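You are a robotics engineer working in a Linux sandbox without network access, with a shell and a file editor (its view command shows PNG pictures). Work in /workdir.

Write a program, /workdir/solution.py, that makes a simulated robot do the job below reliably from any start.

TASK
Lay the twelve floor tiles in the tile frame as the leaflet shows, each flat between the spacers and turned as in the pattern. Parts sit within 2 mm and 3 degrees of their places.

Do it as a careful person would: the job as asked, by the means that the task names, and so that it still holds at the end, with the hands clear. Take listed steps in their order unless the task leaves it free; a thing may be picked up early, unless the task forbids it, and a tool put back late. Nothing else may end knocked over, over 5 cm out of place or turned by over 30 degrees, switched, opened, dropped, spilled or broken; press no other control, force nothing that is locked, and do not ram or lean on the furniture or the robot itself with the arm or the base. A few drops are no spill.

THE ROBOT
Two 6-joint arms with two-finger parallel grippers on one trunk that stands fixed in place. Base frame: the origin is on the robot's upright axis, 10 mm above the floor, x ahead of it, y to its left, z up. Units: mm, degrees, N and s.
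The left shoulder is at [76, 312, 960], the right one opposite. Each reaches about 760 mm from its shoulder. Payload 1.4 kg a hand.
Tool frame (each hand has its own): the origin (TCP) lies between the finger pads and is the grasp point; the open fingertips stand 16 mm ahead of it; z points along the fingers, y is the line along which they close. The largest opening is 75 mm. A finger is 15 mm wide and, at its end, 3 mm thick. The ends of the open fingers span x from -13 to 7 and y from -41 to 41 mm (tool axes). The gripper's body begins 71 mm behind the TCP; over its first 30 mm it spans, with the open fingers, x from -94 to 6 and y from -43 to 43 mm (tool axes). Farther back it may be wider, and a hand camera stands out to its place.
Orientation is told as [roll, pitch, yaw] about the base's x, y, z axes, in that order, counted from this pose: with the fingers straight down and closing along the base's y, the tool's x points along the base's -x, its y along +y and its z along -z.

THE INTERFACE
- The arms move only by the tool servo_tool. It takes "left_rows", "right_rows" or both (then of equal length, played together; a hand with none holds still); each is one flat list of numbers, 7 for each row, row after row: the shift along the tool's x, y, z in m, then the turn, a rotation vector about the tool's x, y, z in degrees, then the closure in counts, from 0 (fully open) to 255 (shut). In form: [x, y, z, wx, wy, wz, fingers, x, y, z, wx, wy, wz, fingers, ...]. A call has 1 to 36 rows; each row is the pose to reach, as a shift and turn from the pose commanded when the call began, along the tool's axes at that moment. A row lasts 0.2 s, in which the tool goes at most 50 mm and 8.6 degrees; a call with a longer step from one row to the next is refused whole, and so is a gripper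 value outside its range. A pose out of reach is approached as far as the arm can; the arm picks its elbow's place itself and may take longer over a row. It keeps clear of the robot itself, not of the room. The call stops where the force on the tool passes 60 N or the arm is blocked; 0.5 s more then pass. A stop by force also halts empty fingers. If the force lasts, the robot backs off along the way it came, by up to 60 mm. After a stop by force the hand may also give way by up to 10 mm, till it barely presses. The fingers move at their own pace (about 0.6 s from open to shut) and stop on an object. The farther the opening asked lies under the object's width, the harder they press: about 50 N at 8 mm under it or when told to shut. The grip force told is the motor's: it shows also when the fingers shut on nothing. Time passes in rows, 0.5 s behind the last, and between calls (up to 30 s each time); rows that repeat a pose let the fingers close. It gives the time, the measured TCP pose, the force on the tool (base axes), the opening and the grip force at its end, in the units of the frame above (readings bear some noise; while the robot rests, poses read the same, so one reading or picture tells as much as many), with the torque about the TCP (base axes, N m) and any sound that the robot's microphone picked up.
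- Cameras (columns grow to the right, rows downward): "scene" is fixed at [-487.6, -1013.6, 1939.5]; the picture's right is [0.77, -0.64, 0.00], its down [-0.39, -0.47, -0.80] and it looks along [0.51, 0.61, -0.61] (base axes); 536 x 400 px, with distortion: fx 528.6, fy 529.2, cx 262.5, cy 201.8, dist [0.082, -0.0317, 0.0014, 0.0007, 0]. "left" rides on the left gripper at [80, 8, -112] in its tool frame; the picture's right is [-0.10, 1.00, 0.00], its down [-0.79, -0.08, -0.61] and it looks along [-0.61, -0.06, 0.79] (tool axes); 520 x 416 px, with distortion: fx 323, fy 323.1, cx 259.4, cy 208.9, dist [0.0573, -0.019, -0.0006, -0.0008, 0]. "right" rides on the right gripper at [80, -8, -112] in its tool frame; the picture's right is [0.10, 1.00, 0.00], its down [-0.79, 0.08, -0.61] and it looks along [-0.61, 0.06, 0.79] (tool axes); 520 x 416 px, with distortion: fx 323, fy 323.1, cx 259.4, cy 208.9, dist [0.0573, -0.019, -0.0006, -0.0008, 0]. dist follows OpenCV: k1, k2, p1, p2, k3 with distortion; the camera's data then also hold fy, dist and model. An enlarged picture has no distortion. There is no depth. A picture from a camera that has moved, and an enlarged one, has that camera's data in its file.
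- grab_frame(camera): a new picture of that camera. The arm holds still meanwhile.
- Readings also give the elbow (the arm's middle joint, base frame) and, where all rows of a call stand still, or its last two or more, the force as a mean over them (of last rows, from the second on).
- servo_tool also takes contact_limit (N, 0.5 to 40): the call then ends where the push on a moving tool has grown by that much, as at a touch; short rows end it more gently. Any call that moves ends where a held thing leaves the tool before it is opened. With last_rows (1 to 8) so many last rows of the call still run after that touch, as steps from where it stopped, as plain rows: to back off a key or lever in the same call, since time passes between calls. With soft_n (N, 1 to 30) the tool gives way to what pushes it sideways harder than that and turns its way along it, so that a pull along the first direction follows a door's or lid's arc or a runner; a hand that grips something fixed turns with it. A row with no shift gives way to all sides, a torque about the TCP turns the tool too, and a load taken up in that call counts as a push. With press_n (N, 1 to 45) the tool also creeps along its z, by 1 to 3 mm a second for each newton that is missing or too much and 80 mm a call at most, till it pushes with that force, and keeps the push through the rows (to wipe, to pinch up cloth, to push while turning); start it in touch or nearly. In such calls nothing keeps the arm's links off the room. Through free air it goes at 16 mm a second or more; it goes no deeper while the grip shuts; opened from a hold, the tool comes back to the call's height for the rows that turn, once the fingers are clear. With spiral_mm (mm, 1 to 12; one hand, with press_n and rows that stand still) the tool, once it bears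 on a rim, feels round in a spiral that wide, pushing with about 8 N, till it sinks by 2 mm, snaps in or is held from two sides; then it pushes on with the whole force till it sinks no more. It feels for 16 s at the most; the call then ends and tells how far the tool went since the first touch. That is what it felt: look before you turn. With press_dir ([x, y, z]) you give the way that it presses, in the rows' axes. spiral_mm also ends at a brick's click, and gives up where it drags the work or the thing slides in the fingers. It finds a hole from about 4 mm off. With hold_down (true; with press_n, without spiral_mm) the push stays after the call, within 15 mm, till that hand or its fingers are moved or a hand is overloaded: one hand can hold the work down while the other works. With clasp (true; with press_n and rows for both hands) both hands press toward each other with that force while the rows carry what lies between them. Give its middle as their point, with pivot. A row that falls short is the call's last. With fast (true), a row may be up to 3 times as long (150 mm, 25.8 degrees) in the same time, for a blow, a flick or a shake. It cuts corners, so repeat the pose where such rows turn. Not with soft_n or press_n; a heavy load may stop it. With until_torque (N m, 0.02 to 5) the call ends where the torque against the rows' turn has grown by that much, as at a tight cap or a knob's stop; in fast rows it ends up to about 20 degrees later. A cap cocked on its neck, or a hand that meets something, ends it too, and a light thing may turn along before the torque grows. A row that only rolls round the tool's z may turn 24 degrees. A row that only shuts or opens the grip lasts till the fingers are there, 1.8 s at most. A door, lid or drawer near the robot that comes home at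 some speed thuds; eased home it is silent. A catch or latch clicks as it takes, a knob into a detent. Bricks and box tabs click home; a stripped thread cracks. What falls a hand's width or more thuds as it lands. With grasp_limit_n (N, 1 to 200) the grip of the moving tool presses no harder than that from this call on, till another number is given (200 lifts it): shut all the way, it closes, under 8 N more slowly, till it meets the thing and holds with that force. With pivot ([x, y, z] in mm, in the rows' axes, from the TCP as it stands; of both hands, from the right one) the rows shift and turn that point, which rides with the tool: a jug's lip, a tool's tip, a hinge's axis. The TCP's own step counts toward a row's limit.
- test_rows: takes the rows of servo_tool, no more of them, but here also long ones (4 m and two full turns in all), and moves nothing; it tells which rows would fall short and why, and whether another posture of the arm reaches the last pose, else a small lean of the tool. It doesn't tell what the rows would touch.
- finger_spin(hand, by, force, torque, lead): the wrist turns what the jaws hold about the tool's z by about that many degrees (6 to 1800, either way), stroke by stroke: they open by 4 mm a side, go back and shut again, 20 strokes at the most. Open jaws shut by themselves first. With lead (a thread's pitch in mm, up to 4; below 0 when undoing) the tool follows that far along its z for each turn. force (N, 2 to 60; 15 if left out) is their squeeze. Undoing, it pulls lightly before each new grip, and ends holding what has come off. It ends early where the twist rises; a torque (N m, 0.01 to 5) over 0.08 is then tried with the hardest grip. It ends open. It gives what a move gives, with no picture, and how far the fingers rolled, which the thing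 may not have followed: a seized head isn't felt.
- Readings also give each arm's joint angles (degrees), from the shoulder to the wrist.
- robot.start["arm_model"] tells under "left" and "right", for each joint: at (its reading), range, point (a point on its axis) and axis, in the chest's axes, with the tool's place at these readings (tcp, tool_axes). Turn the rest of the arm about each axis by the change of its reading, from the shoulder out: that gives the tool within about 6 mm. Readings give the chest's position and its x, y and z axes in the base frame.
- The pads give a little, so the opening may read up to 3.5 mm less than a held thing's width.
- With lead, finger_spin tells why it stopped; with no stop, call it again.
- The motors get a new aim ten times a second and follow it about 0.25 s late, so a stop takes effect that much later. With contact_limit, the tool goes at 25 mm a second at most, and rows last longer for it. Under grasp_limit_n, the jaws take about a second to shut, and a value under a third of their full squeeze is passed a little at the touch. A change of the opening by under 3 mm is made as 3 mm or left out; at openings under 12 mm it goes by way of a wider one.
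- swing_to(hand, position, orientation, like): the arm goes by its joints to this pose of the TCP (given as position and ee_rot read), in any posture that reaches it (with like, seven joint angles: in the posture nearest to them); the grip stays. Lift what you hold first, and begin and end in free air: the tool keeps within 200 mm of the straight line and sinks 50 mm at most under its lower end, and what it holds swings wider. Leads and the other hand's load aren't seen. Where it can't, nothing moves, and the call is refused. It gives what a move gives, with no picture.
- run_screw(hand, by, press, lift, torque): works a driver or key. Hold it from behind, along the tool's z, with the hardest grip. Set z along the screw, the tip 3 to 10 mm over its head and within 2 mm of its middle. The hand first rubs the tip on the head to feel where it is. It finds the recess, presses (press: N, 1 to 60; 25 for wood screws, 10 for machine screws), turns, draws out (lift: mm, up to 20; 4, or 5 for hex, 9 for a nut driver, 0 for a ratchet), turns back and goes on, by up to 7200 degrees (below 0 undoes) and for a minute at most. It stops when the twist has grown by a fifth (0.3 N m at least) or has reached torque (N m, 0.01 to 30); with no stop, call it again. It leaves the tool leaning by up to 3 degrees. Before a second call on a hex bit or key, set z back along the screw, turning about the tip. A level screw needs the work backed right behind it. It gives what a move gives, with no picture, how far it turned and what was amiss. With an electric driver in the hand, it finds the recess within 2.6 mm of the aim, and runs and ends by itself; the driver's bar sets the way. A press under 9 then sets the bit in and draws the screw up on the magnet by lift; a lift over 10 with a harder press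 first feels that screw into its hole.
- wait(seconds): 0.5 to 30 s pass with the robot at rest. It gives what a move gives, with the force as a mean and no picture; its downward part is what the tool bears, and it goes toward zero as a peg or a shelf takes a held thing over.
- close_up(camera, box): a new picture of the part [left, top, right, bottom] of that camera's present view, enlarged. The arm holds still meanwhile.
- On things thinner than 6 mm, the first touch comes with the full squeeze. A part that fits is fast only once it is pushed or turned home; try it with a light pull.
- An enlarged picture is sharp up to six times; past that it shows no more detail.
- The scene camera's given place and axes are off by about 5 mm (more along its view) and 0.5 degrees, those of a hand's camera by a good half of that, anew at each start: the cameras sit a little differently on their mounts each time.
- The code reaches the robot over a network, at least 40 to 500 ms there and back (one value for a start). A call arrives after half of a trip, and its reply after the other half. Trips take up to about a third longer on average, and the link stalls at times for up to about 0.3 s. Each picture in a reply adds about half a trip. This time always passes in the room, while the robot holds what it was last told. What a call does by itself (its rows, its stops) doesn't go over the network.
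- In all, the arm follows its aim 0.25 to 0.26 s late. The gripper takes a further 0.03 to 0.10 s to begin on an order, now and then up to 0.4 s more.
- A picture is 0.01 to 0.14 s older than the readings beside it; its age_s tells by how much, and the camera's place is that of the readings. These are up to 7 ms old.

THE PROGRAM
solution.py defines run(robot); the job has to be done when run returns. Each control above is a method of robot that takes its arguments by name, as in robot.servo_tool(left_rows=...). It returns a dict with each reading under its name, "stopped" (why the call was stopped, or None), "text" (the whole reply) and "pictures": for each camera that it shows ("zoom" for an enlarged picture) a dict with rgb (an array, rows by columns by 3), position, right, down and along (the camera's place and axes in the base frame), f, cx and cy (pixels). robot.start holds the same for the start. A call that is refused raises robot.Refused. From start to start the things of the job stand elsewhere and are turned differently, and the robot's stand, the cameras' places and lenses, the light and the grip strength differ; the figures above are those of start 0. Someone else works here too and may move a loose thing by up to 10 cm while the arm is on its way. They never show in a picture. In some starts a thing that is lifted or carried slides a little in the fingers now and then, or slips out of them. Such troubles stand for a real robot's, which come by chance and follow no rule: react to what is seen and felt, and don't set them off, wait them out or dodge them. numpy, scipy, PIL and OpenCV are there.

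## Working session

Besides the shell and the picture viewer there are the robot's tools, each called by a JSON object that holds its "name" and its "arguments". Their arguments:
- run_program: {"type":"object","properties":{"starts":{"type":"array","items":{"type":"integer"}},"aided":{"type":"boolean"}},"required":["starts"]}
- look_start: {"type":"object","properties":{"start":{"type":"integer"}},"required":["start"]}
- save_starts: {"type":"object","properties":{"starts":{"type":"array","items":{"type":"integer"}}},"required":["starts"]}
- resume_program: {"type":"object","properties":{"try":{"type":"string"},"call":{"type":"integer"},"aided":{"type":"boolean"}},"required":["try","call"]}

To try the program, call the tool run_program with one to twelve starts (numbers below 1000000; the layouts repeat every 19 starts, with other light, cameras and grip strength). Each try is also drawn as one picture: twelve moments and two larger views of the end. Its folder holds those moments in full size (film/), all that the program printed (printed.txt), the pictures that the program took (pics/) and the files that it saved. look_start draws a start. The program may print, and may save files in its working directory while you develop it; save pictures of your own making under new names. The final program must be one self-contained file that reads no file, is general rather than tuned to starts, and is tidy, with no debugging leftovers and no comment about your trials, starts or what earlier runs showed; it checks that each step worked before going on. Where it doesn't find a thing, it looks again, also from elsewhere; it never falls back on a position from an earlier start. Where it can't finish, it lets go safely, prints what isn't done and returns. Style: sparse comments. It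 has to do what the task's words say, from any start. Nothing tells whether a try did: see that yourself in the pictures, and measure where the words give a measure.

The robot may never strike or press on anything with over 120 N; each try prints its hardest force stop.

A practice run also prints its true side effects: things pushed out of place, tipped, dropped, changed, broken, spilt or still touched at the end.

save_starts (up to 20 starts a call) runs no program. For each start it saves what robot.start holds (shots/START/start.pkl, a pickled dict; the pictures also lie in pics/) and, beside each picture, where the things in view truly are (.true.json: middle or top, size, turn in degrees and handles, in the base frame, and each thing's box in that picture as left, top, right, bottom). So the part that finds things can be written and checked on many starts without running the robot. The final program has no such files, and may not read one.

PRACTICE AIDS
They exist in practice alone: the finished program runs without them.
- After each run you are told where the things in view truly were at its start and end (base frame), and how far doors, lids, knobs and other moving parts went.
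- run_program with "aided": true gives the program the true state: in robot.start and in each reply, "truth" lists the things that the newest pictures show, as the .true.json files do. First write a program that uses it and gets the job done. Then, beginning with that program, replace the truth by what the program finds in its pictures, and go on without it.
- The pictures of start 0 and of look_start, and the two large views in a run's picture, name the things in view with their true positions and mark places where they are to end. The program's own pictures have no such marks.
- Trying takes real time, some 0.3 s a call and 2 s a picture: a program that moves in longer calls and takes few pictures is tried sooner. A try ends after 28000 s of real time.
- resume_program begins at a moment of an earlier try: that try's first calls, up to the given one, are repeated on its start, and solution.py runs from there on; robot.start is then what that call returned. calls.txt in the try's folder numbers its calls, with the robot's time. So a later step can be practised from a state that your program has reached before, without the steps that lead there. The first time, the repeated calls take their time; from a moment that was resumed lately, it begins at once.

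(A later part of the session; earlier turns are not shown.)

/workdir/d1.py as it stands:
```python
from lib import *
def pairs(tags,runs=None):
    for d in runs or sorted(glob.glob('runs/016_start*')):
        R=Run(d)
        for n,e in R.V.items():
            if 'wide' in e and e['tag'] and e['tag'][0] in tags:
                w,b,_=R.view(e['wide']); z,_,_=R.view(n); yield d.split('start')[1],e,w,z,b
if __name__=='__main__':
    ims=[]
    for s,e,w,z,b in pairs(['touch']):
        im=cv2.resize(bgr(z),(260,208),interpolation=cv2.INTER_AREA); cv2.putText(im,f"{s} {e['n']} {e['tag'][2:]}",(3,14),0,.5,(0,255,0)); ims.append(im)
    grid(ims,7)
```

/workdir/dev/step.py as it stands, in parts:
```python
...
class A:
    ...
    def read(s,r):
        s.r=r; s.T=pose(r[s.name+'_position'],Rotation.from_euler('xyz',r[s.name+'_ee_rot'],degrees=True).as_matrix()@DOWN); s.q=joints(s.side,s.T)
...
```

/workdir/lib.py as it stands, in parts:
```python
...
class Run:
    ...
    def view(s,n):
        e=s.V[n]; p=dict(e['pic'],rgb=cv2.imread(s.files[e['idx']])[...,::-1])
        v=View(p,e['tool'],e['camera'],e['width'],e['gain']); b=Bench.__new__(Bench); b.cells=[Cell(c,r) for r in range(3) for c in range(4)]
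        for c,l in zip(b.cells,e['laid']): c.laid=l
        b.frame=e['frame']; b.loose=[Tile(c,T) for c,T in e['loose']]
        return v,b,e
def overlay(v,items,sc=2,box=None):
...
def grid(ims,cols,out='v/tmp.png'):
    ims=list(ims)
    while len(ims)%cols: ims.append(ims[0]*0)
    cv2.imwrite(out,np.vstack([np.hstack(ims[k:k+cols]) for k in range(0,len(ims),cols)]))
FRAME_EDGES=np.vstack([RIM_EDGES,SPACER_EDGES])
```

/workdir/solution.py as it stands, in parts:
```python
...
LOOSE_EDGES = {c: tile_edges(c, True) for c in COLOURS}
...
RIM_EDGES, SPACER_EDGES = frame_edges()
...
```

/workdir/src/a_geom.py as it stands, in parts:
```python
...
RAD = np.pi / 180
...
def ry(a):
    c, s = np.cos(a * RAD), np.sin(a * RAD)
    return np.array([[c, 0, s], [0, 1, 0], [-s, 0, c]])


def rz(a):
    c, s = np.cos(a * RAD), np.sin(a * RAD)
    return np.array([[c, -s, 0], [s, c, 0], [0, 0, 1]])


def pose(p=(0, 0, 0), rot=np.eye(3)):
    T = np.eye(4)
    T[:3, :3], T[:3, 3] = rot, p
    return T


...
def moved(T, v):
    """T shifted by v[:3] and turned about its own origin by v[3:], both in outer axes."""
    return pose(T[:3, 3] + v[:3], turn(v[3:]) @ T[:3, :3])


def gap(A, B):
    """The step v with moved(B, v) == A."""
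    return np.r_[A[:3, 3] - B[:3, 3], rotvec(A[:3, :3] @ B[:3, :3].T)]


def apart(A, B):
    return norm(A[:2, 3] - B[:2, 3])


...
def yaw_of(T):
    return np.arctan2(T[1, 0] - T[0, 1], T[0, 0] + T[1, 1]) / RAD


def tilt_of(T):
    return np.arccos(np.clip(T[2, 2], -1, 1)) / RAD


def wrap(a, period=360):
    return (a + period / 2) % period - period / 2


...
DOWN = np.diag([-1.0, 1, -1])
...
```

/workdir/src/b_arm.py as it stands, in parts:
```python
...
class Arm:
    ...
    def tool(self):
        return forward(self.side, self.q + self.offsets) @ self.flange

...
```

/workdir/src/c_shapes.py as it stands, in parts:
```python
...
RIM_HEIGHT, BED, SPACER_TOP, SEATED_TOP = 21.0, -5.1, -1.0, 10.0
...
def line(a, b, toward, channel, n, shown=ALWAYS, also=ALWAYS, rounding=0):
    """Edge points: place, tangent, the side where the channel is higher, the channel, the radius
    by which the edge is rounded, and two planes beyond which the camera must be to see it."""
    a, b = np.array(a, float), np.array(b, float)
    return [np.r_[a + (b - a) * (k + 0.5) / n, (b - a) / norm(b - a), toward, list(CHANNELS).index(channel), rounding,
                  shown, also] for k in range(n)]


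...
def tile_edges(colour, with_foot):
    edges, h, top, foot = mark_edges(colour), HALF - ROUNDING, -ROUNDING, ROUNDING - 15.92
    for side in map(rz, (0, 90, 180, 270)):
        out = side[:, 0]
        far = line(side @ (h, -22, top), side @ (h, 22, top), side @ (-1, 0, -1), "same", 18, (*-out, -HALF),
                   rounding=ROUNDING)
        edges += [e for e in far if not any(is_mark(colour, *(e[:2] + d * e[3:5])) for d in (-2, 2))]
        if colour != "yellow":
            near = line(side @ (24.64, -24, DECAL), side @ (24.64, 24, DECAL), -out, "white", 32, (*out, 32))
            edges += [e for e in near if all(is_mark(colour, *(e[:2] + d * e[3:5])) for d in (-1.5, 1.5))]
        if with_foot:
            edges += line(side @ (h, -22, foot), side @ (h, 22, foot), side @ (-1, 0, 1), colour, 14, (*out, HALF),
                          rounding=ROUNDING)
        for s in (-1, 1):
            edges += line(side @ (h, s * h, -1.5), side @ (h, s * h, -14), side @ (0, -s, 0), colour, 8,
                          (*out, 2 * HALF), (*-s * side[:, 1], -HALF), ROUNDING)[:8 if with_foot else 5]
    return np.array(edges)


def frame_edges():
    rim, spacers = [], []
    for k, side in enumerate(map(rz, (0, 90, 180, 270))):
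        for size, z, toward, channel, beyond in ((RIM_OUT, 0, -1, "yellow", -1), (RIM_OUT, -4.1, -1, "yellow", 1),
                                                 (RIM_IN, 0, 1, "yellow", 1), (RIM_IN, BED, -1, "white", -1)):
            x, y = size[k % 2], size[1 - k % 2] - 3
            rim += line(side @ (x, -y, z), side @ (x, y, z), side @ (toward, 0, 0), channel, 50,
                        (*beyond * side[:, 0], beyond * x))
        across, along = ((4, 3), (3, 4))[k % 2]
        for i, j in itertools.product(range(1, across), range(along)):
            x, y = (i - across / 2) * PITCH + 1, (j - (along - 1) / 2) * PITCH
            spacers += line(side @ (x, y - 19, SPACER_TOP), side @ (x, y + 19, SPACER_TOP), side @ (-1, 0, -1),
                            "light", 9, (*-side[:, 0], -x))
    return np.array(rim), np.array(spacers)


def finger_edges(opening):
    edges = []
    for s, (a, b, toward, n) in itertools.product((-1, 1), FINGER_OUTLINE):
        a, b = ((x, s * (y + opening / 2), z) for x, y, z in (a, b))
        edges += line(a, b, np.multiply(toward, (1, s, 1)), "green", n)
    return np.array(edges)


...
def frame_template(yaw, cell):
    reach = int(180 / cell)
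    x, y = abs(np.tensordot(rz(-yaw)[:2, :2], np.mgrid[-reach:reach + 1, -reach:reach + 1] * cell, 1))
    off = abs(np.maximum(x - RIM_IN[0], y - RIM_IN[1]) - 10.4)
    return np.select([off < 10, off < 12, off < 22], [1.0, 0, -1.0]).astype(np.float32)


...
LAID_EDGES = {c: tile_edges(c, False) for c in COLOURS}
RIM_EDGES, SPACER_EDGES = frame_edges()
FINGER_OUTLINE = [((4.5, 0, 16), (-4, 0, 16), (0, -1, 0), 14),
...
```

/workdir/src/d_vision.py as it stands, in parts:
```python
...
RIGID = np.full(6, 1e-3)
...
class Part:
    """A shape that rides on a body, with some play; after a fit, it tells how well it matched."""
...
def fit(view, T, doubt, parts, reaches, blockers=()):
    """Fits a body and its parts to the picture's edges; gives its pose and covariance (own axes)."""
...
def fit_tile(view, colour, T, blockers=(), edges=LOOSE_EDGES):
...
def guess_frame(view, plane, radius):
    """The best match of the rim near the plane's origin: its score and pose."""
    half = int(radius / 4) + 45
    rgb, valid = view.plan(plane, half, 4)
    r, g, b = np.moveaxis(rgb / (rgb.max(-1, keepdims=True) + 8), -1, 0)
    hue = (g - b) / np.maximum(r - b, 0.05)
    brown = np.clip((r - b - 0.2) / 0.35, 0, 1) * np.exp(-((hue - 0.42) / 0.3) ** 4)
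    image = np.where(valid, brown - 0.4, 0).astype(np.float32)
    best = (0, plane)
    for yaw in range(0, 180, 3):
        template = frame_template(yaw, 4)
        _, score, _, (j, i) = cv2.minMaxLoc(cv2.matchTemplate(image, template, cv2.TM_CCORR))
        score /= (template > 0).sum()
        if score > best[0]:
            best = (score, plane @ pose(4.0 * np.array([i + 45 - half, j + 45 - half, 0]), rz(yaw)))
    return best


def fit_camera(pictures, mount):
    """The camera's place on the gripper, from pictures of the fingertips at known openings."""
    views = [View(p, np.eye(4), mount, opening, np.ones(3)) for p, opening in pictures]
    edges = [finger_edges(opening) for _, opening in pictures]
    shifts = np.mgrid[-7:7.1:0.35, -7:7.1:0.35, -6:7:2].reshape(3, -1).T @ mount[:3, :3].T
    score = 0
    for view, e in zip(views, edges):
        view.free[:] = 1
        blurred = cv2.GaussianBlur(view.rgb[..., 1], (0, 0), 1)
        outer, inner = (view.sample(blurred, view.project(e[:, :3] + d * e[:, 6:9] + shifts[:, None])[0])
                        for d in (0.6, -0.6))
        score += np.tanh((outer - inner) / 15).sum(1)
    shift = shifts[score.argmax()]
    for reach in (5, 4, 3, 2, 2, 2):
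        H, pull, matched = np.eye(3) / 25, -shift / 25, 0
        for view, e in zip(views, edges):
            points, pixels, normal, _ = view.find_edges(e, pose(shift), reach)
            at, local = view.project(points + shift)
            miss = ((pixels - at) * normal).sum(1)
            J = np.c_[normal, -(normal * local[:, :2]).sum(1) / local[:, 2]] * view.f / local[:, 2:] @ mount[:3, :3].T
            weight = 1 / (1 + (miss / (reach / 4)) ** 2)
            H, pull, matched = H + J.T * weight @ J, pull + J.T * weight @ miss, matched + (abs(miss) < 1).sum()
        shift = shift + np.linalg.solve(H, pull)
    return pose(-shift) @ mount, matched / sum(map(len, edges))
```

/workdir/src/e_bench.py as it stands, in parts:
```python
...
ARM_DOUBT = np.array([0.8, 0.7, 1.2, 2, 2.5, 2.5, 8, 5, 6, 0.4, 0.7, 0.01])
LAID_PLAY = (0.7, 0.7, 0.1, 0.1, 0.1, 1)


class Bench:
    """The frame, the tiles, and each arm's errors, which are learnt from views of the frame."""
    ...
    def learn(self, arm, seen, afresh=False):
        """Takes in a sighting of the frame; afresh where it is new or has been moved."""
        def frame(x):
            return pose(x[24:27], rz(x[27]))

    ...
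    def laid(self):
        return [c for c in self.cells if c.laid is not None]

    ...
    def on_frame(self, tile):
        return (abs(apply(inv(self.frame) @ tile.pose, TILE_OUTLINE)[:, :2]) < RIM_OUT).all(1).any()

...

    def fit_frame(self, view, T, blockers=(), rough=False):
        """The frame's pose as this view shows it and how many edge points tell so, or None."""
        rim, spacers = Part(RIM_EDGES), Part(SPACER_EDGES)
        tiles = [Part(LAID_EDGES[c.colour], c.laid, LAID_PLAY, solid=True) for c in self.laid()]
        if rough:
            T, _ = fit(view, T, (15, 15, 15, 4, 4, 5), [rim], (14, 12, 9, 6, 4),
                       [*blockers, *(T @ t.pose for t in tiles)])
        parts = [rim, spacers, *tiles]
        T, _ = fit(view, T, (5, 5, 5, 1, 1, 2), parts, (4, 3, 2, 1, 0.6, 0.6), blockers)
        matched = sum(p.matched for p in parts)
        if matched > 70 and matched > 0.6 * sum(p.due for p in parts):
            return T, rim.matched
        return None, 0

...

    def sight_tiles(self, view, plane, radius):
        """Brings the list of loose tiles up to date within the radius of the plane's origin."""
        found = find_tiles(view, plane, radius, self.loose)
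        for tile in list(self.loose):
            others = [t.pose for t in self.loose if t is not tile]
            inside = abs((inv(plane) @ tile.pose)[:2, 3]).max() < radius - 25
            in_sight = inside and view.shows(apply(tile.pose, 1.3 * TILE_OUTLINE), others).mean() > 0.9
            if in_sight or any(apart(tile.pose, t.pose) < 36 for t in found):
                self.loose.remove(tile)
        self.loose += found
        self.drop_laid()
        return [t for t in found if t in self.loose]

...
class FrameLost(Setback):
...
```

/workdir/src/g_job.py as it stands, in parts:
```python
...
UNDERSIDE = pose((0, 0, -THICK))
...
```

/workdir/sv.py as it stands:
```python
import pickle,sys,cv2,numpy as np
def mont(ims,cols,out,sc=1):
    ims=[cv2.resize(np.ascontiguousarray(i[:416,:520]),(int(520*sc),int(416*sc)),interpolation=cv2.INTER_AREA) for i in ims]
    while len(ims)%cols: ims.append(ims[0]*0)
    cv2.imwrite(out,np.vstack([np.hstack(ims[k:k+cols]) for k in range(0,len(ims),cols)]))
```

```bash
cd /workdir && cat > d6.py <<'EOF'
from d1 import *
def ff(view,T,blockers):
    parts=[Part(RIM_EDGES),Part(SPACER_EDGES)]
    T,cov=fit(view,T,(5,5,5,1,1,2),parts,(4,3,2,1,.6,.6),blockers)
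    m=sum(p.matched for p in parts); return m/max(1,sum(p.due for p in parts)),m,T,[p.matched/max(p.due,1) for p in parts]
for s,e,w,z,b in pairs(['high']):
    t=fit_tile(w,e['tag'][1],e['at']); bl=[t.pose]+[k.pose for k in b.loose if b.on_frame(k)]
    r=[ff(w,b.frame@pose((x,y,0)),bl) for x in (0,-7,7,-14,14) for y in (0,-7,7,-14,14)]
    best=max(r,key=lambda r:r[0]); good=[k for k in r if norm(gap(k[2],best[2]))<1]; bad=[k[0] for k in r if norm(gap(k[2],best[2]))>=1]
    print(s,e['n'],e['arm'][0],e['tag'][2:],'first %.2f best %.2f/%d'%(r[0][0],*best[:2]),np.array(best[3]),len(good),'worst wrong %.2f'%max(bad,default=0),gap(best[2],b.frame).round(1))
EOF
python3 d6.py | tr -s ' '
```

```text
0 91 l (2, 22) first 0.95 best 0.96/178 [0.95 0.97] 2 worst wrong 0.71 [ 0.00 -0.50 -0.40 -0.50 0.20 -0.20]
0 132 l (0, 33) first 0.92 best 0.92/257 [0.94 0.86] 3 worst wrong 0.63 [ 1.80 -0.50 -0.40 -0.20 -0.20 -0.10]
0 175 l (3, 0) first 0.95 best 0.95/182 [0.95 0.96] 2 worst wrong 0.78 [ 0.60 0.90 0.70 0.00 0.10 -0.10]
0 220 l (3, 8) first 0.96 best 0.96/171 [0.95 0.99] 2 worst wrong 0.72 [-0.10 -0.40 0.30 -0.10 -0.00 0.00]
0 262 l (3, 16) first 0.97 best 0.97/158 [0.96 0.99] 4 worst wrong 0.67 [ 0.20 -0.60 -0.80 0.20 -0.20 -0.20]
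0 304 l (3, 38) first 0.94 best 0.94/214 [0.94 0.94] 9 worst wrong 0.65 [ 0.80 -0.60 -0.10 -0.20 -0.10 0.30]
11 90 l (1, 33) first 0.85 best 0.85/253 [0.78 0.98] 3 worst wrong 0.50 [-0.40 -0.50 1.30 -0.40 -0.20 0.20]
11 135 l (3, 22) first 0.93 best 0.93/183 [0.94 0.90] 2 worst wrong 0.73 [-0.50 -0.10 -0.30 -0.40 -0.20 -0.20]
11 183 l (3, 0) first 0.96 best 0.96/191 [0.98 0.90] 1 worst wrong 0.80 [-1.60 0.30 -0.30 -0.10 -0.10 -0.10]
11 224 l (1, 16) first 0.85 best 0.85/203 [0.81 0.95] 3 worst wrong 0.59 [-0.10 -1.00 0.20 -0.30 -0.10 -0.00]
11 269 l (1, 8) first 0.96 best 0.96/198 [0.96 0.97] 4 worst wrong 0.71 [-1.70 0.30 -0.10 -0.00 0.00 -0.20]
11 308 l (0, 38) first 0.90 best 0.90/215 [0.93 0.82] 3 worst wrong 0.67 [-0.20 0.70 -0.40 0.10 -0.10 0.30]
13 87 l (1, 0) first 0.95 best 0.95/250 [0.95 0.96] 2 worst wrong 0.68 [-1.10 3.30 -1.70 0.00 0.20 -0.10]
13 136 l (2, 22) first 0.62 best 0.92/250 [0.91 0.95] 3 worst wrong 0.62 [ 0.00 -3.70 1.30 -0.70 -0.40 0.00]
13 182 l (0, 33) first 0.90 best 0.90/188 [0.92 0.85] 5 worst wrong 0.84 [-1.50 -1.00 -0.30 -0.50 -0.10 -0.00]
13 226 l (1, 38) first 0.88 best 0.88/223 [0.90 0.80] 3 worst wrong 0.62 [ 1.40 0.80 2.40 -0.20 -0.30 0.10]
13 278 l (2, 8) first 0.94 best 0.95/225 [0.93 0.98] 7 worst wrong 0.58 [ 0.10 -1.40 -0.50 -0.30 -0.10 -0.10]
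13 324 l (1, 16) first 0.94 best 0.94/199 [0.95 0.91] 6 worst wrong 0.62 [-4.20 1.30 -0.60 0.00 0.30 -0.30]
17 88 r (1, 22) first 0.94 best 0.94/254 [0.95 0.91] 4 worst wrong 0.65 [-4.50 -0.50 -0.10 0.00 -0.20 0.10]
17 138 r (1, 0) first 0.97 best 0.97/252 [0.97 0.97] 5 worst wrong 0.59 [-0.50 -1.80 -2.20 0.10 0.10 -0.00]
17 179 r (1, 33) first 0.92 best 0.92/209 [0.91 0.92] 7 worst wrong 0.67 [-1.10 -1.20 1.00 0.00 -0.10 -0.00]
17 232 l (1, 8) first 0.95 best 0.95/200 [0.96 0.91] 1 worst wrong 0.71 [ 0.60 0.50 -0.00 -0.20 0.10 -0.00]
17 280 r (2, 38) first 0.84 best 0.84/199 [0.81 0.94] 3 worst wrong 0.69 [-0.60 -0.00 2.10 -0.20 -0.20 -0.20]
17 334 l (1, 16) first 0.94 best 0.94/202 [0.97 0.87] 4 worst wrong 0.65 [ 1.00 0.60 2.80 -0.10 -0.30 0.10]
3 99 r (0, 22) first 0.86 best 0.86/247 [0.80 0.98] 6 worst wrong 0.56 [-1.20 -2.20 -1.60 -0.10 -0.20 0.10]
3 145 l (3, 33) first 0.84 best 0.84/199 [0.80 0.93] 3 worst wrong 0.63 [ 1.00 -0.40 1.00 0.10 -0.30 0.30]
3 193 l (3, 0) first 0.92 best 0.92/158 [0.93 0.90] 4 worst wrong 0.65 [-2.90 -2.70 -0.60 0.40 0.10 -0.30]
3 247 r (0, 16) first 0.98 best 0.98/256 [0.98 0.99] 5 worst wrong 0.58 [ 0.20 2.70 -1.90 -0.10 -0.40 0.20]
3 290 l (3, 28) first 0.85 best 0.85/175 [0.80 0.96] 3 worst wrong 0.64 [ 1.00 0.30 0.80 -0.10 -0.10 0.20]
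3 336 l (2, 38) first 0.89 best 0.89/209 [0.90 0.83] 4 worst wrong 0.63 [-0.30 -0.80 -0.10 -0.10 -0.10 -0.00]
4 105 l (1, 0) first 0.90 best 0.90/197 [0.83 0.98] 4 worst wrong 0.62 [-2.40 -2.00 -0.60 -0.30 -0.30 -0.20]
4 155 l (3, 22) first 0.84 best 0.84/204 [0.83 0.89] 4 worst wrong 0.64 [ 1.00 -0.90 -0.70 -0.40 -0.50 -0.00]
4 203 l (0, 33) first 0.77 best 0.77/168 [0.75 0.87] 5 worst wrong 0.59 [ 0.90 0.80 -0.20 -0.10 -0.40 0.20]
4 252 l (3, 38) first 0.90 best 0.90/190 [0.92 0.87] 5 worst wrong 0.71 [-1.60 1.30 0.80 -0.20 -0.20 -0.20]
4 301 l (2, 8) first 0.97 best 0.97/242 [0.97 0.97] 3 worst wrong 0.65 [-0.20 0.80 -0.90 -0.10 -0.20 -0.00]
4 345 l (0, 16) first 0.96 best 0.96/203 [0.94 0.98] 6 worst wrong 0.60 [ 0.60 0.70 -1.00 0.20 -0.20 0.00]
6 132 l (1, 28) first 0.15 best 0.81/208 [0.72 0.93] 2 worst wrong 0.51 [ 7.00 9.60 0.90 0.60 -1.00 0.50]
6 187 r (2, 22) first 0.86 best 0.86/241 [0.83 0.95] 4 worst wrong 0.54 [ 2.30 0.20 -1.70 -0.30 0.10 -0.40]
6 241 l (0, 33) first 0.80 best 0.80/210 [0.83 0.70] 3 worst wrong 0.79 [-4.20 -0.80 1.40 -0.20 -1.10 0.00]
6 285 l (1, 38) first 0.85 best 0.85/165 [0.82 0.91] 9 worst wrong 0.65 [ 0.10 3.90 0.40 0.90 -0.70 0.40]
6 328 r (2, 22) first 0.84 best 0.84/203 [0.80 0.95] 2 worst wrong 0.57 [ 1.60 -0.30 -1.10 -0.20 0.00 -0.50]
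6 393 l (1, 16) first 0.94 best 0.94/203 [0.95 0.88] 1 worst wrong 0.74 [ 1.20 1.60 0.10 -0.30 -0.20 0.10]
```

```bash
cd /workdir && cat > d7.py <<'EOF'
from lib import *
R=Run('016_start6'); ims=[]
for n in (57,59,63,68,82,88):
    v,b,e=R.view(n); z=760 if b.frame is None else b.frame[2,3]
    sc,g=guess_frame(v,pose((560,50,z)),100); F,m=b.fit_frame(v,g,[],True); print(n,sc,m)
    ims.append(overlay(v,[(FRAME_EDGES,g if F is None else F,[])],2,(100,0,420,200)))
grid(ims,2)
EOF
python3 d7.py
```

```text
57 0.27331709212366245 0
59 0.3353364402681937 0
63 0.3792093477360469 234.15646320955477
68 0.45617159238585236 361.1495014862154
82 0.5102779612821691 340.034792900565
88 0.5217662173022556 215.72824981480045
```

View /workdir/v/tmp.png

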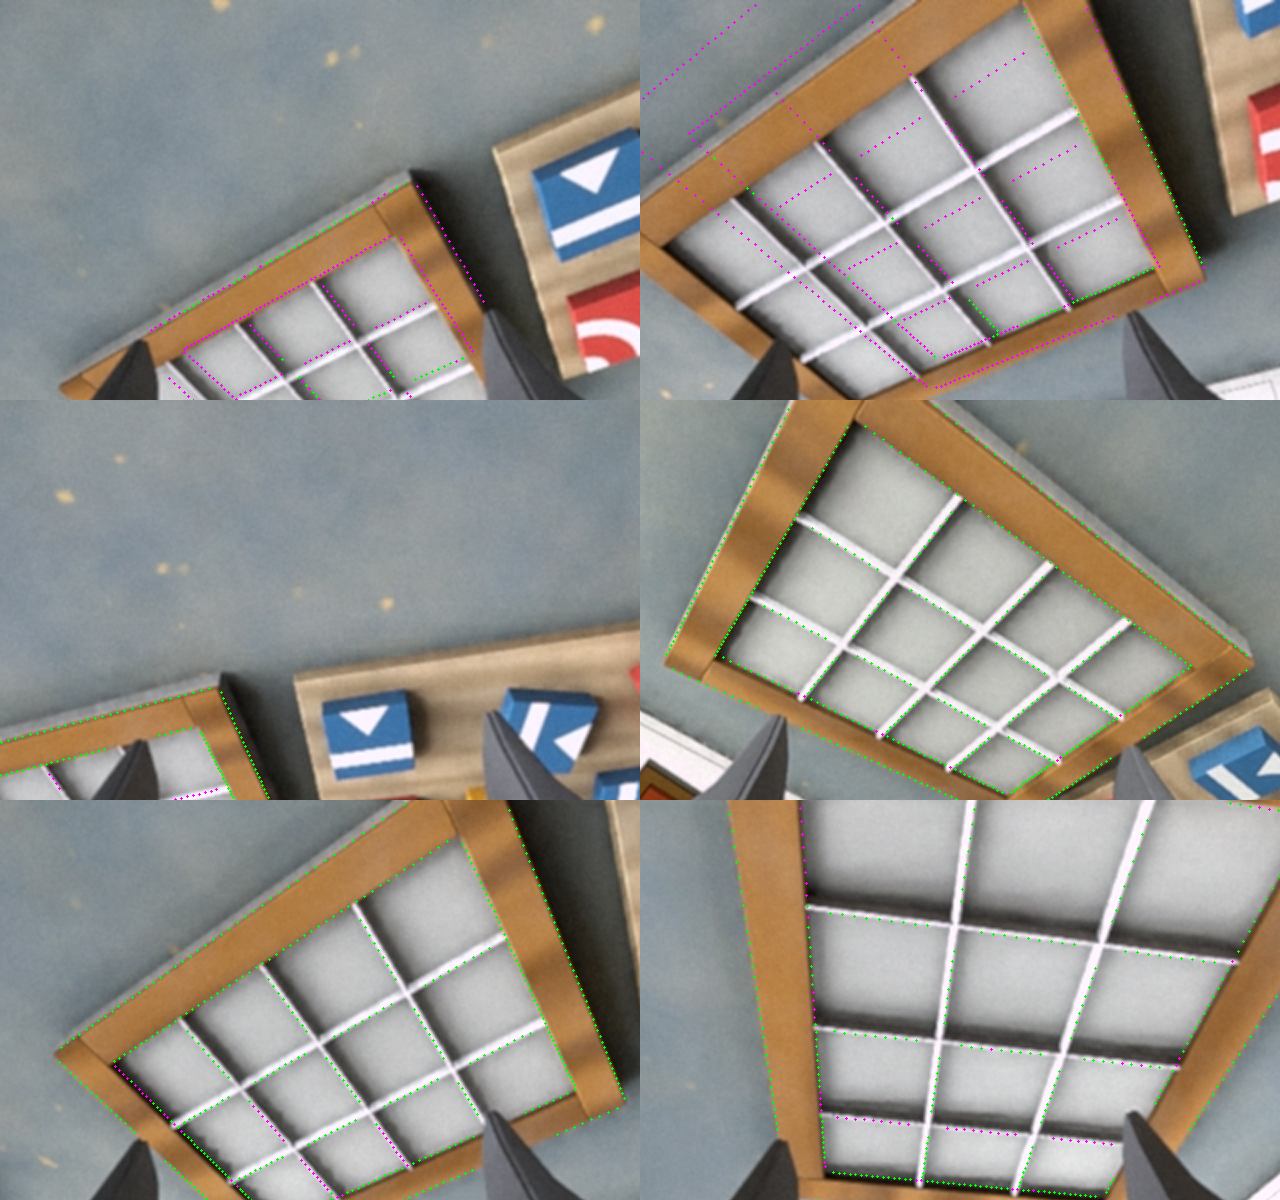

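```bash
cd /workdir && cat > d7.py <<'EOF'
from lib import *
def ff(view,T,blockers,reaches):
    parts=[Part(FRAME_EDGES)]
    T,cov=fit(view,T,(8,8,8,2,2,3),parts,reaches,blockers)
    m=sum(p.matched for p in parts); return m/max(100,sum(p.due for p in parts)),m,T,cov
rng=np.random.default_rng(0)
for d in sorted(glob.glob('runs/016_start*')):
  R=Run(d)
  for n,e in R.V.items():
    if e['tag']: break
    v,b,e=R.view(n); z=760 if b.frame is None else b.frame[2,3]
    ray=v.tool[:3,:3]@ry(-24)[:,2]; o=v.pose[:3,3]+ray*(z-v.pose[2,3])/ray[2]
    sc,g=guess_frame(v,pose(o),240 if b.frame is None else 48); F,m=b.fit_frame(v,g,[],True)
    t0=time.time(); best=ff(v,g,[],(14,12,9,6,4,3,2,1,.6)); hist=[best[0]]
    for k in range(40):
        s=(1,.3)[k%2]
        r=ff(v,(best[2] if best[0]>.5 else g)@moved(np.eye(4),rng.normal(size=6)*(12,12,15,3,3,2)*s),[],((12,9,6,4,3,2,1,.6),(4,3,2,1,.6))[k%2])
        if r[0]>best[0]: best=r
        hist.append(best[0])
    print(d[-7:],n,e['arm'][0],'sc %.2f first %.2f best %.2f/%d at %d'%(sc,hist[0],best[0],best[1],np.argmax(np.array(hist)>best[0]-.015)),'old',None if F is None else gap(F,best[2]).round(1),'t%.1f'%tilt_of(best[2]),'%.1fs'%(time.time()-t0))
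EOF
python3 d7.py | tr -s ' ' | sed 's/\([0-9]\.[0-9]\)0\b/\1/g'
```

```text
_start0 26 l sc 0.47 first 0.96 best 0.96/391 at 0 old [-0.0 0.0 0.0 -0.0 0.0 -0.0] t0.5 0.6s
_start0 31 r sc 0.51 first 0.98 best 0.98/512 at 0 old [-0.0 -0.0 0.0 -0.0 0.0 0.0] t5.5 0.7s
_start0 34 r sc 0.49 first 0.92 best 0.92/475 at 0 old [ 0.0 0.0 -0.0 0.0 0.0 0.0] t1.4 0.7s
_start0 37 r sc 0.52 first 0.98 best 0.98/449 at 0 old [0.0 0.0 0.0 0.0 0.0 0.0] t0.3 0.7s
_start0 42 l sc 0.72 first 0.96 best 0.96/497 at 0 old [-0.0 0.0 0.0 -0.0 0.0 -0.0] t0.6 0.7s
_start0 44 l sc 0.64 first 0.91 best 0.91/415 at 0 old [-0.0 -0.0 0.0 -0.0 0.0 0.0] t0.2 0.7s
_start0 47 l sc 0.53 first 0.94 best 0.94/398 at 0 old [-0.0 0.0 0.0 0.0 0.0 0.0] t0.2 0.6s
_start0 49 l sc 0.5 first 0.98 best 0.98/399 at 0 old [ 0.0 0.0 0.0 -0.0 0.0 -0.0] t0.1 0.7s
start11 27 l sc 0.72 first 0.87 best 0.87/431 at 0 old [ 0.0 0.0 -0.1 -0.1 -0.0 -0.0] t0.4 0.7s
start11 32 r sc 0.73 first 0.98 best 0.98/508 at 0 old [-0.0 0.0 0.0 -0.0 -0.0 -0.0] t1.2 0.7s
start11 34 r sc 0.59 first 0.96 best 0.96/426 at 0 old [ 0.0 0.0 -0.0 0.0 0.0 -0.0] t0.7 0.7s
start11 37 r sc 0.74 first 0.82 best 0.82/428 at 0 old [ 0.0 0.0 -0.0 -0.0 -0.0 -0.0] t0.2 0.7s
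start11 40 r sc 0.61 first 0.98 best 0.98/445 at 0 old [ 0.0 0.0 -0.0 -0.0 -0.0 -0.0] t0.0 0.7s
start11 45 l sc 0.77 first 0.84 best 0.84/445 at 0 old [ 0.0 0.0 -0.1 -0.0 -0.0 -0.0] t0.3 0.7s
start11 47 l sc 0.66 first 0.89 best 0.89/395 at 0 old [ 0.0 -0.0 0.0 -0.0 0.0 0.0] t0.2 0.7s
start11 50 l sc 0.52 first 0.64 best 0.78/303 at 6 old [ 0.0 0.0 0.0 0.0 0.0 -0.0] t0.4 0.6s
start11 52 l sc 0.6 first 0.9 best 0.9/385 at 0 old [ 0.0 0.0 0.0 -0.0 0.0 -0.0] t0.1 0.7s
start13 26 l sc 0.48 first 0.95 best 0.95/446 at 0 old [-0.0 0.0 0.0 -0.0 0.0 -0.0] t3.9 0.7s
start13 31 r sc 0.38 first 0.98 best 0.98/507 at 0 old [-0.0 -0.0 0.0 0.0 0.0 0.0] t3.5 0.7s
start13 34 r sc 0.61 first 0.97 best 0.97/461 at 0 old [-0.0 0.0 -0.0 0.0 -0.0 0.0] t0.8 0.7s
start13 37 r sc 0.54 first 0.97 best 0.97/456 at 0 old [ 0.0 0.0 -0.0 0.0 -0.0 0.0] t0.2 0.7s
start13 42 l sc 0.69 first 0.95 best 0.95/517 at 0 old [-0.0 0.0 0.0 -0.0 0.0 -0.0] t0.4 0.7s
start13 44 l sc 0.53 first 0.89 best 0.89/391 at 0 old [-0.0 0.0 -0.0 -0.0 -0.0 -0.0] t0.8 0.6s
start13 47 l sc 0.44 first 0.94 best 0.94/368 at 0 old [-0.0 0.0 0.1 0.0 0.1 -0.0] t0.6 0.6s
start13 49 l sc 0.52 first 0.97 best 0.97/414 at 0 old [ 0.0 -0.0 0.0 0.0 0.0 0.0] t0.2 0.7s
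start17 27 l sc 0.74 first 0.9 best 0.9/433 at 0 old [ 0.0 -0.0 -0.0 -0.0 -0.0 -0.0] t1.1 0.6s
start17 32 r sc 0.37 first 0.51 best 0.58/286 at 6 old None t5.6 0.6s
start17 34 r sc 0.47 first 0.97 best 0.97/439 at 0 old [ 0.0 -0.0 0.0 -0.0 0.0 0.0] t5.1 0.7s
start17 37 r sc 0.76 first 0.97 best 0.97/485 at 0 old [-0.0 0.0 0.0 -0.0 0.0 -0.0] t2.0 0.7s
start17 39 r sc 0.64 first 0.92 best 0.92/402 at 0 old [-0.0 -0.0 0.0 -0.0 0.0 0.0] t0.2 0.7s
start17 44 l sc 0.79 first 0.94 best 0.94/493 at 0 old [ 0.0 -0.0 -0.1 -0.0 -0.0 -0.0] t0.2 0.7s
start17 46 l sc 0.7 first 0.97 best 0.97/451 at 0 old [-0.0 0.0 0.0 -0.0 0.0 -0.0] t0.5 0.7s
start17 49 l sc 0.56 first 0.9 best 0.9/353 at 0 old [ 0.0 0.0 0.0 0.0 0.0 -0.0] t0.2 0.6s
start17 51 l sc 0.63 first 0.96 best 0.96/420 at 0 old [ 0.0 0.0 -0.0 -0.0 -0.0 -0.0] t0.1 0.7s
_start3 26 l sc 0.68 first 0.78 best 0.78/394 at 0 old [ 0.1 -0.0 -0.1 -0.0 -0.1 -0.0] t4.4 0.6s
_start3 31 r sc 0.41 first 0.45 best 0.51/254 at 25 old None t3.2 0.6s
_start3 34 r sc 0.35 first 0.49 best 0.53/238 at 11 old None t5.4 0.6s
_start3 37 r sc 0.7 first 0.91 best 0.91/465 at 0 old [ 0.0 0.0 -0.0 -0.0 -0.0 -0.0] t2.5 0.7s
_start3 40 r sc 0.65 first 0.9 best 0.9/404 at 0 old [ 0.0 0.0 -0.0 -0.0 -0.0 -0.0] t1.9 0.7s
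_start3 45 l sc 0.81 first 0.87 best 0.87/452 at 0 old [ 0.0 0.0 -0.0 -0.0 0.0 -0.0] t0.1 0.7s
_start3 47 l sc 0.72 first 0.9 best 0.9/439 at 0 old [-0.0 0.0 0.0 -0.0 0.0 -0.0] t1.1 0.7s
_start3 50 l sc 0.62 first 0.8 best 0.8/348 at 0 old [-0.0 0.0 0.0 0.0 -0.0 0.0] t0.3 0.7s
_start3 52 l sc 0.66 first 0.89 best 0.89/398 at 0 old [ 0.0 -0.0 -0.0 -0.0 -0.0 0.0] t0.3 0.7s
_start4 42 l sc 0.56 first 0.86 best 0.87/306 at 0 old [-0.0 0.0 0.1 -0.0 0.0 -0.0] t0.3 0.6s
_start4 44 l sc 0.73 first 0.84 best 0.84/411 at 0 old [-0.0 -0.0 0.0 0.0 0.0 -0.0] t0.6 0.6s
_start4 49 r sc 0.34 first 0.98 best 0.98/519 at 0 old None t3.4 0.6s
_start4 52 r sc 0.45 first 0.92 best 0.92/490 at 0 old [ 0.0 0.0 -0.0 0.0 0.0 0.0] t3.9 0.7s
_start4 55 r sc 0.61 first 0.98 best 0.98/467 at 0 old [ 0.0 0.0 -0.0 0.0 -0.0 -0.0] t1.2 0.7s
_start4 60 l sc 0.74 first 0.82 best 0.82/403 at 0 old [-0.1 0.0 0.1 -0.0 0.0 0.0] t0.0 0.6s
_start4 62 l sc 0.63 first 0.95 best 0.95/423 at 0 old [ 0.0 0.0 -0.0 -0.0 0.0 -0.0] t0.4 0.6s
_start4 65 l sc 0.66 first 0.89 best 0.89/400 at 0 old [ 0.0 0.0 0.0 0.0 0.0 -0.0] t0.3 0.7s
_start4 67 l sc 0.47 first 0.84 best 0.84/297 at 0 old [ 0.0 -0.0 0.0 0.0 0.0 0.0] t0.3 0.6s
_start6 57 l sc 0.27 first 0.48 best 0.48/216 at 0 old None t7.0 0.6s
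_start6 59 l sc 0.34 first 0.51 best 0.62/277 at 1 old None t4.8 0.6s
_start6 61 l sc 0.36 first 0.49 best 0.55/276 at 31 old None t4.6 0.6s
_start6 63 l sc 0.39 first 0.8 best 0.85/284 at 6 old [ 3.5 -4.0 -7.9 -1.5 2.1 -1.0] t5.3 0.5s
_start6 68 r sc 0.46 first 0.98 best 0.98/513 at 0 old [ 0.0 0.0 -0.0 0.0 -0.0 -0.0] t1.7 0.7s
_start6 71 r sc 0.65 first 0.96 best 0.96/455 at 0 old [ 0.0 -0.0 0.0 -0.0 0.0 0.0] t0.5 0.7s
_start6 74 r sc 0.75 first 0.83 best 0.83/442 at 0 old [ 0.0 -0.0 -0.0 -0.0 0.0 -0.0] t1.2 0.7s
_start6 77 r sc 0.6 first 0.9 best 0.9/411 at 0 old [ 0.0 0.0 -0.0 -0.0 -0.0 -0.0] t0.1 0.7s
_start6 82 l sc 0.5 first 0.88 best 0.89/457 at 0 old [ 0.0 0.0 -0.1 -0.0 -0.0 -0.0] t2.7 0.7s
_start6 85 l sc 0.75 first 0.88 best 0.88/418 at 0 old [-0.0 -0.0 0.0 0.0 0.0 0.0] t0.7 0.7s
_start6 88 l sc 0.51 first 0.83 best 0.83/330 at 0 old [-0.0 0.0 0.0 0.0 -0.0 0.0] t2.9 0.7s
_start6 90 l sc 0.68 first 0.86 best 0.86/384 at 0 old [ 0.0 -0.0 -0.0 -0.0 -0.0 0.0] t0.8 0.7s
```

```bash
cd /workdir && python3 - <<'EOF'
p='src/e_bench.py'; s=open(p).read()
old=s[s.index("    def fit_frame"):s.index("    def sight_tiles")]
s=s.replace(old,'''    def fit_frame(self, view, guesses, doubt, blockers=()):
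        """The frame's pose as this view shows it, or None, and how many edge points tell so.
        The poorer the best match so far, the more often the fit starts anew from a jolted pose."""
        share, matched, best = 0, 0, None
        for k, jolt in enumerate(JOLTS):
            start = guesses[k % len(guesses)] if share < 0.4 or k % 3 < 2 else best
            start = start @ moved(np.eye(4), jolt * doubt * (k >= len(guesses)))
            parts = [Part(FRAME_EDGES)] + [Part(LAID_EDGES[c.colour], c.laid, LAID_PLAY, True) for c in self.laid()]
            reaches = (12, 9, 6, 4, 3, 2, 1, 0.6, 0.6)[3 * (k % 4 < 2):]
            T, _ = fit(view, start, doubt, parts, reaches, blockers)
            count, due = sum(p.matched for p in parts), max(100, sum(p.due for p in parts))
            if count / due > share:
                share, matched, best = count / due, count, T
            if share > 0.9 - 0.003 * k:
                return best, matched
        return None, 0

    def sight_frame(self, arm, view, blockers=()):
        """Follows the frame from close by; gives its pose where the arm now reckons it."""
        seen, _ = self.fit_frame(view, [self.frame], NEAR_DOUBT, blockers)
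        if seen is None or tilt_of(seen) > 4:
            raise FrameLost("the frame is not where it was")
        self.learn(arm, seen, afresh=norm(gap(inv(seen) @ view.tool, inv(self.frame) @ view.tool)[:3]) > 8)
        correction = arm.tool @ inv(view.tool)
        view.tool, view.pose = arm.tool, correction @ view.pose
        return correction @ seen

''')
s=s.replace('''LAID_PLAY = (0.7, 0.7, 0.1, 0.1, 0.1, 1)
''','''LAID_PLAY = (0.7, 0.7, 0.1, 0.1, 0.1, 1)
NEAR_DOUBT, FAR_DOUBT = np.array([6, 6, 3, 1, 1, 1]), np.array([12, 12, 15, 3, 3, 3])
JOLTS = np.random.default_rng(0).normal(size=(90, 6))
''')
open(p,'w').write(s)
p='src/c_shapes.py'; s=open(p).read()
s=s.replace("    rim, spacers = [], []\n","    edges = []\n").replace("            rim += line(side @ (x, -y, z), side @ (x, y, z), side @ (toward, 0, 0), channel, 50,\n                        (","            edges += line(side @ (x, -y, z), side @ (x, y, z), side @ (toward, 0, 0), channel, 50,\n                          (")
s=s.replace("            spacers += line(side @ (x, y - 19, SPACER_TOP), side @ (x, y + 19, SPACER_TOP), side @ (-1, 0, -1),\n                            ","            edges += line(side @ (x, y - 19, SPACER_TOP), side @ (x, y + 19, SPACER_TOP), side @ (-1, 0, -1),\n                          ")
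s=s.replace("    return np.array(rim), np.array(spacers)","    return np.array(edges)").replace("RIM_EDGES, SPACER_EDGES = frame_edges()","FRAME_EDGES = frame_edges()")
open(p,'w').write(s)
p='src/d_vision.py'; s=open(p).read()
old=s[s.index("    best = (0, plane)"):s.index("def fit_camera")]
s=s.replace(old,'''    matches = []
    for yaw in range(0, 180, 3):
        template = frame_template(yaw, 4)
        _, score, _, (j, i) = cv2.minMaxLoc(cv2.matchTemplate(image, template, cv2.TM_CCORR))
        spot = pose(4.0 * np.array([i + 45 - half, j + 45 - half, 0]), rz(yaw))
        matches.append((score / (template > 0).sum(), yaw, plane @ spot))
    score, yaw, best = max(matches)
    return score, [best, max(m for m in matches if abs(wrap(m[1] - yaw, 180)) > 80)[2]]


''').replace('"""The best match of the rim near the plane\'s origin: its score and pose."""','"""The score and pose of the rim\'s best match near the plane\'s origin, and the best pose across it."""')
open(p,'w').write(s)
EOF
sed -i '/^FRAME_EDGES=/d' lib.py
cat > d7.py <<'EOF'
from d1 import *
for d,ns in ((17,[32]),(3,[31,34]),(4,[49]),(6,[57,59,61,63])):
  R=Run(f'016_start{d}')
  for n in ns:
    v,b,e=R.view(n); z=760 if b.frame is None else b.frame[2,3]
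    ray=v.tool[:3,:3]@ry(-24)[:,2]; o=v.pose[:3,3]+ray*(z-v.pose[2,3])/ray[2]
    sc,g=guess_frame(v,pose(o),240 if b.frame is None else 48); t0=time.time(); F,m=b.fit_frame(v,g,FAR_DOUBT)
    print(d,n,m,F is not None and (F[:3,3],yaw_of(F),tilt_of(F)),time.time()-t0)
rng=np.random.default_rng(1); res=[]
for s,e,w,z,b in pairs(['high','touch']):
    t=fit_tile(w,e['tag'][1],e['at']); bl=[t.pose]+[k.pose for k in b.loose if b.on_frame(k)]
    t0=time.time(); F,m=b.fit_frame(w,[b.frame],NEAR_DOUBT,bl); dt=time.time()-t0
    if F is None: print('none',s,e['n']); continue
    for r in (4,8,12):
        a=rng.uniform(0,360); G,m=b.fit_frame(w,[moved(F,np.r_[rz(a)[:2,0]*r,rng.normal(size=4)*(2,.5,.5,.4)])],NEAR_DOUBT,bl)
        res.append((r,dt,99 if G is None else norm(gap(inv(G)@t.pose,inv(F)@t.pose))))
res=np.array(res)
for r in (4,8,12): a=res[res[:,0]==r]; print(r,len(a),'none',(a[:,2]==99).sum(),'wrong',np.sort(a[(a[:,2]>.3)&(a[:,2]<99),2]),a[:,1].mean())
EOF
python3 d7.py
```

```text
17 32 511.9293803361034 (array([471.47,  19.08, 777.29]), np.float64(85.81170157114434), np.float64(5.46667940873054)) 0.07626199722290039
3 31 461.88382417465453 (array([526.35,  60.96, 782.02]), np.float64(107.52817334258079), np.float64(3.183902092861821)) 0.07490372657775879
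3 34 448.5775871219236 (array([532.60,  50.20, 781.61]), np.float64(107.02568956740922), np.float64(5.382070926808094)) 0.07717680931091309
4 49 519.0994900398603 (array([460.67, 183.43, 750.68]), np.float64(169.96713199436988), np.float64(3.3878997203325154)) 0.12284326553344727
6 57 350.0851876190676 (array([575.54,  28.98, 781.43]), np.float64(92.51600733097268), np.float64(4.366923862270376)) 0.3932476043701172
6 59 449.5298126007524 (array([576.51,  29.11, 776.83]), np.float64(92.63213036384572), np.float64(5.001813195335292)) 0.25882601737976074
6 61 443.991527299259 (array([574.82,  27.29, 779.81]), np.float64(92.41103594207827), np.float64(4.9620906982189386)) 0.3544328212738037
6 63 278.08285897883695 (array([583.57,  42.32, 779.77]), np.float64(92.61665232837407), np.float64(5.109444514870693)) 0.3531022071838379
4 84 none 0 wrong [] 0.18148563021705263
8 84 none 0 wrong [] 0.18148563021705263
12 84 none 0 wrong [] 0.18148563021705263
```

```bash
cd /workdir && cat > d8.py <<'EOF'
from d1 import *
last=None; out=[]
for s,e,w,z,b in pairs(['open','inspect']):
    c=e['tag'][1]; tw=fit_tile(w,c,e['at'],edges=LAID_EDGES); tz=fit_tile(z,c,tw.pose,edges=LAID_EDGES)
    bl=[tw.pose]+[k.pose for k in b.loose if b.on_frame(k) and apart(k.pose,tw.pose)>30]
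    F,m=b.fit_frame(w,[b.frame],NEAR_DOUBT,bl)
    if e['tag'][0]=='open': last=(s,e['n'],e['tag'][1:],inv(F)@tw.pose,inv(F)@tz.pose,inv(F)@w.tool); refs=[]; out.append((last,refs))
    else:
        r=inv(F)@tz.pose; flat=Part(LOOSE_EDGES[c],pose((*r[:2,3],15),rz(yaw_of(r))),(3,3,.01,.01,.01,3)); fit(z,F,RIGID,[flat],(2,1,.6,.6)); refs.append((flat.pose,r,tz.share))
A=[];B=[]
for (s,n,tag,W,Z,tool),refs in out:
    if not refs: continue
    ref=np.mean([r[0] for r in refs],axis=0); ax=rz(yaw_of(tool@pose(rot=DOWN)))
    ew,ez=(((T@UNDERSIDE)[:3,3]-(ref@UNDERSIDE)[:3,3])@ax for T in (W,Z))
    A.append((tag[2],*ew,*ez,wrap(yaw_of(Z)-yaw_of(ref)),norm(refs[0][0][:2,3]-refs[-1][0][:2,3])))
    B+=[(r[1][2,3]-15,tilt_of(r[1]),r[2]) for r in refs]
A=np.array(A)
for lo,hi in ((0,10),(10,25),(25,34),(34,40)):
    a=A[(A[:,0]>=lo)&(A[:,0]<hi)]; print(lo,len(a),a[:,1:].mean(0),a[:,1:].std(0),abs(a[:,4:6]).max(0))
print(np.percentile(B,[0,5,50,95,100],axis=0))
EOF
python3 d8.py
```

```text
0 11 [ 0.45 -0.13 -0.23  0.42 -0.03  0.01 -0.01  0.36] [0.50 0.55 0.27 0.36 0.52 0.16 0.12 0.13] [0.96 1.07]
10 15 [ 0.28 -0.30  0.06  0.34 -0.22  0.19 -0.07  0.37] [0.45 0.40 0.17 0.38 0.39 0.13 0.14 0.20] [1.09 0.89]
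25 9 [ 0.22 -0.39  0.06  0.30 -0.26  0.21 -0.07  0.35] [0.38 0.28 0.17 0.43 0.25 0.21 0.19 0.13] [1.01 0.63]
34 7 [ 0.25 -0.22  0.08  0.27 -0.11  0.24  0.02  0.35] [0.31 0.31 0.11 0.32 0.28 0.14 0.17 0.12] [0.67 0.51]
[[-2.16  0.08  0.85]
 [-1.59  0.14  0.90]
 [-0.38  0.52  0.99]
 [ 0.30  1.73  1.00]
 [ 0.38  3.84  1.00]]
```

```bash
cd /workdir && cat > d8.py <<'EOF'
from d1 import *
out=[]
for s,e,w,z,b in pairs(['open','inspect']):
    c=e['tag'][1]; tw=fit_tile(w,c,e['at'],edges=LAID_EDGES); tz=fit_tile(z,c,tw.pose,edges=LAID_EDGES)
    bl=[tw.pose]+[k.pose for k in b.loose if b.on_frame(k) and apart(k.pose,tw.pose)>30]
    F,m=b.fit_frame(w,[b.frame],NEAR_DOUBT,bl); r=inv(F)@tz.pose
    flat=Part(LOOSE_EDGES[c],pose((*r[:2,3],15),rz(yaw_of(r))),(3,3,.01,.01,.01,3)); fit(z,F,RIGID,[flat],(2,1,.6,.6))
    if e['tag'][0]=='open': out.append([])
    out[-1].append(dict(s=s,n=e['n'],tag=e['tag'],free=r,flat=flat.pose,cam=inv(F)@w.pose))
pickle.dump(out,open('v/d8.pkl','wb'))
EOF
python3 d8.py; cat > d9.py <<'EOF'
from lib import *
out=pickle.load(open('v/d8.pkl','rb'))
for k0,k1 in (('free','flat'),('free','free'),('flat','flat')):
  A=[];y=[];info=[]
  for g in out:
    def ax(v): d=v['free'][:3,3]-v['cam'][:3,3]; return rz(np.arctan2(d[1],d[0])/RAD)[:2,:2]
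    for v in g[1:]:
        A.append(np.c_[ax(g[0]),-ax(v)]); y.append(((g[0][k0]@UNDERSIDE)-(v[k1]@UNDERSIDE))[:2,3]); info.append((g[0]['s'],g[0]['n'],g[0]['tag'][1:]))
  A=np.vstack(A); y=np.hstack(y); x=np.linalg.lstsq(A,y,rcond=None)[0]; r=(y-A@x).reshape(-1,2); print(k0,k1,x,y.std(),r.std(),[(info[i],r[i].round(2)) for i in np.argsort(-norm(r,axis=1))[:3]])
EOF
python3 d9.py
```

```text
free flat [0.53 0.09 0.47 0.28] 0.48606859925040763 0.25929658640721975 [(('13', 336, ('yellow', 1, 16)), array([-0.70, -1.02])), (('4', 222, ('yellow', 0, 33)), array([-0.87,  0.40])), (('0', 318, ('yellow', 3, 38)), array([0.26, 0.76]))]
free free [0.53 0.15 0.73 0.24] 0.6461358785502633 0.4214278830928022 [(('13', 336, ('yellow', 1, 16)), array([-1.44, -1.49])), (('11', 320, ('yellow', 0, 38)), array([-1.58, -1.26])), (('3', 209, ('yellow', 3, 0)), array([0.69, 1.43]))]
flat flat [0.75 0.10 0.44 0.28] 0.5602004415518037 0.27382897443031123 [(('13', 336, ('yellow', 1, 16)), array([-0.60, -0.96])), (('3', 113, ('red', 0, 22)), array([ 0.24, -0.94])), (('4', 312, ('blue', 2, 8)), array([0.68, 0.45]))]
```

```bash
cd /workdir && cat > d10.py <<'EOF'
from d1 import *
A=[]
for s,e,w,z,b in pairs(['open','inspect']):
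    # direct image registration: shrink the zoom picture into the wide one
    k=z.f/w.f; M=np.array([[k,0,z.centre[0]-k*w.centre[0]],[0,k,z.centre[1]-k*w.centre[1]]])
    zz=cv2.warpAffine(cv2.GaussianBlur(z.rgb.mean(2),(0,0),.6*k),M,w.rgb.shape[1::-1],flags=cv2.INTER_LINEAR|cv2.WARP_INVERSE_MAP,borderValue=-1000)
    m=cv2.erode((zz>0).astype(np.uint8),np.ones((7,7)))>0; ww=w.rgb.mean(2)
    a,c=cv2.GaussianBlur(zz,(0,0),1),cv2.GaussianBlur(ww,(0,0),1); m=cv2.erode(m.astype(np.uint8),np.ones((5,5)))>0
    gy,gx=np.gradient((a+c)/2); x=np.linalg.lstsq(np.c_[gx[m],gy[m],c[m],np.ones(m.sum())],(a-c)[m],rcond=None)[0]
    A.append((int(s),k,*x[:2]))
A=np.array(A); print(w.rgb.shape,z.rgb.shape,w.f,w.centre)
for s in np.unique(A[:,0]):
  for lo,hi in((1,3),(3,9)):
    a=A[(A[:,0]==s)&(A[:,1]>lo)&(A[:,1]<hi)]
    if len(a): print(s,len(a),a[:,1:].mean(0),a[:,2:].std(0),(a[:,2:]/(1-1/a[:,1:2])).mean(0))
EOF
python3 d10.py
```

```text
(417, 520, 3) (417, 520, 3) 330.5 [258.90 209.20]
0.0 12 [ 2.80 -0.23 -0.35] [0.11 0.18] [-0.37 -0.55]
0.0 6 [ 3.13 -0.31 -0.31] [0.06 0.04] [-0.45 -0.45]
3.0 8 [ 2.78 -0.29 -0.24] [0.16 0.16] [-0.46 -0.38]
3.0 10 [ 3.25 -0.22 -0.19] [0.08 0.39] [-0.32 -0.28]
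4.0 12 [ 2.79 -0.18 -0.22] [0.06 0.05] [-0.29 -0.34]
4.0 6 [ 3.19 -0.19 -0.29] [0.04 0.04] [-0.27 -0.43]
6.0 9 [ 2.83 -0.21 -0.30] [0.07 0.07] [-0.33 -0.47]
6.0 9 [ 3.33 -0.21 -0.29] [0.06 0.05] [-0.30 -0.41]
11.0 12 [ 2.77 -0.25 -0.29] [0.04 0.04] [-0.39 -0.46]
11.0 6 [ 3.34 -0.22 -0.28] [0.06 0.02] [-0.31 -0.40]
13.0 13 [ 2.82 -0.24 -0.15] [0.08 0.49] [-0.37 -0.23]
13.0 5 [ 3.20 -0.13 -0.34] [0.22 0.05] [-0.19 -0.49]
17.0 12 [ 2.78 -0.23 -0.26] [0.05 0.06] [-0.36 -0.40]
17.0 6 [ 3.44 -0.26 -0.33] [0.07 0.04] [-0.37 -0.47]
```

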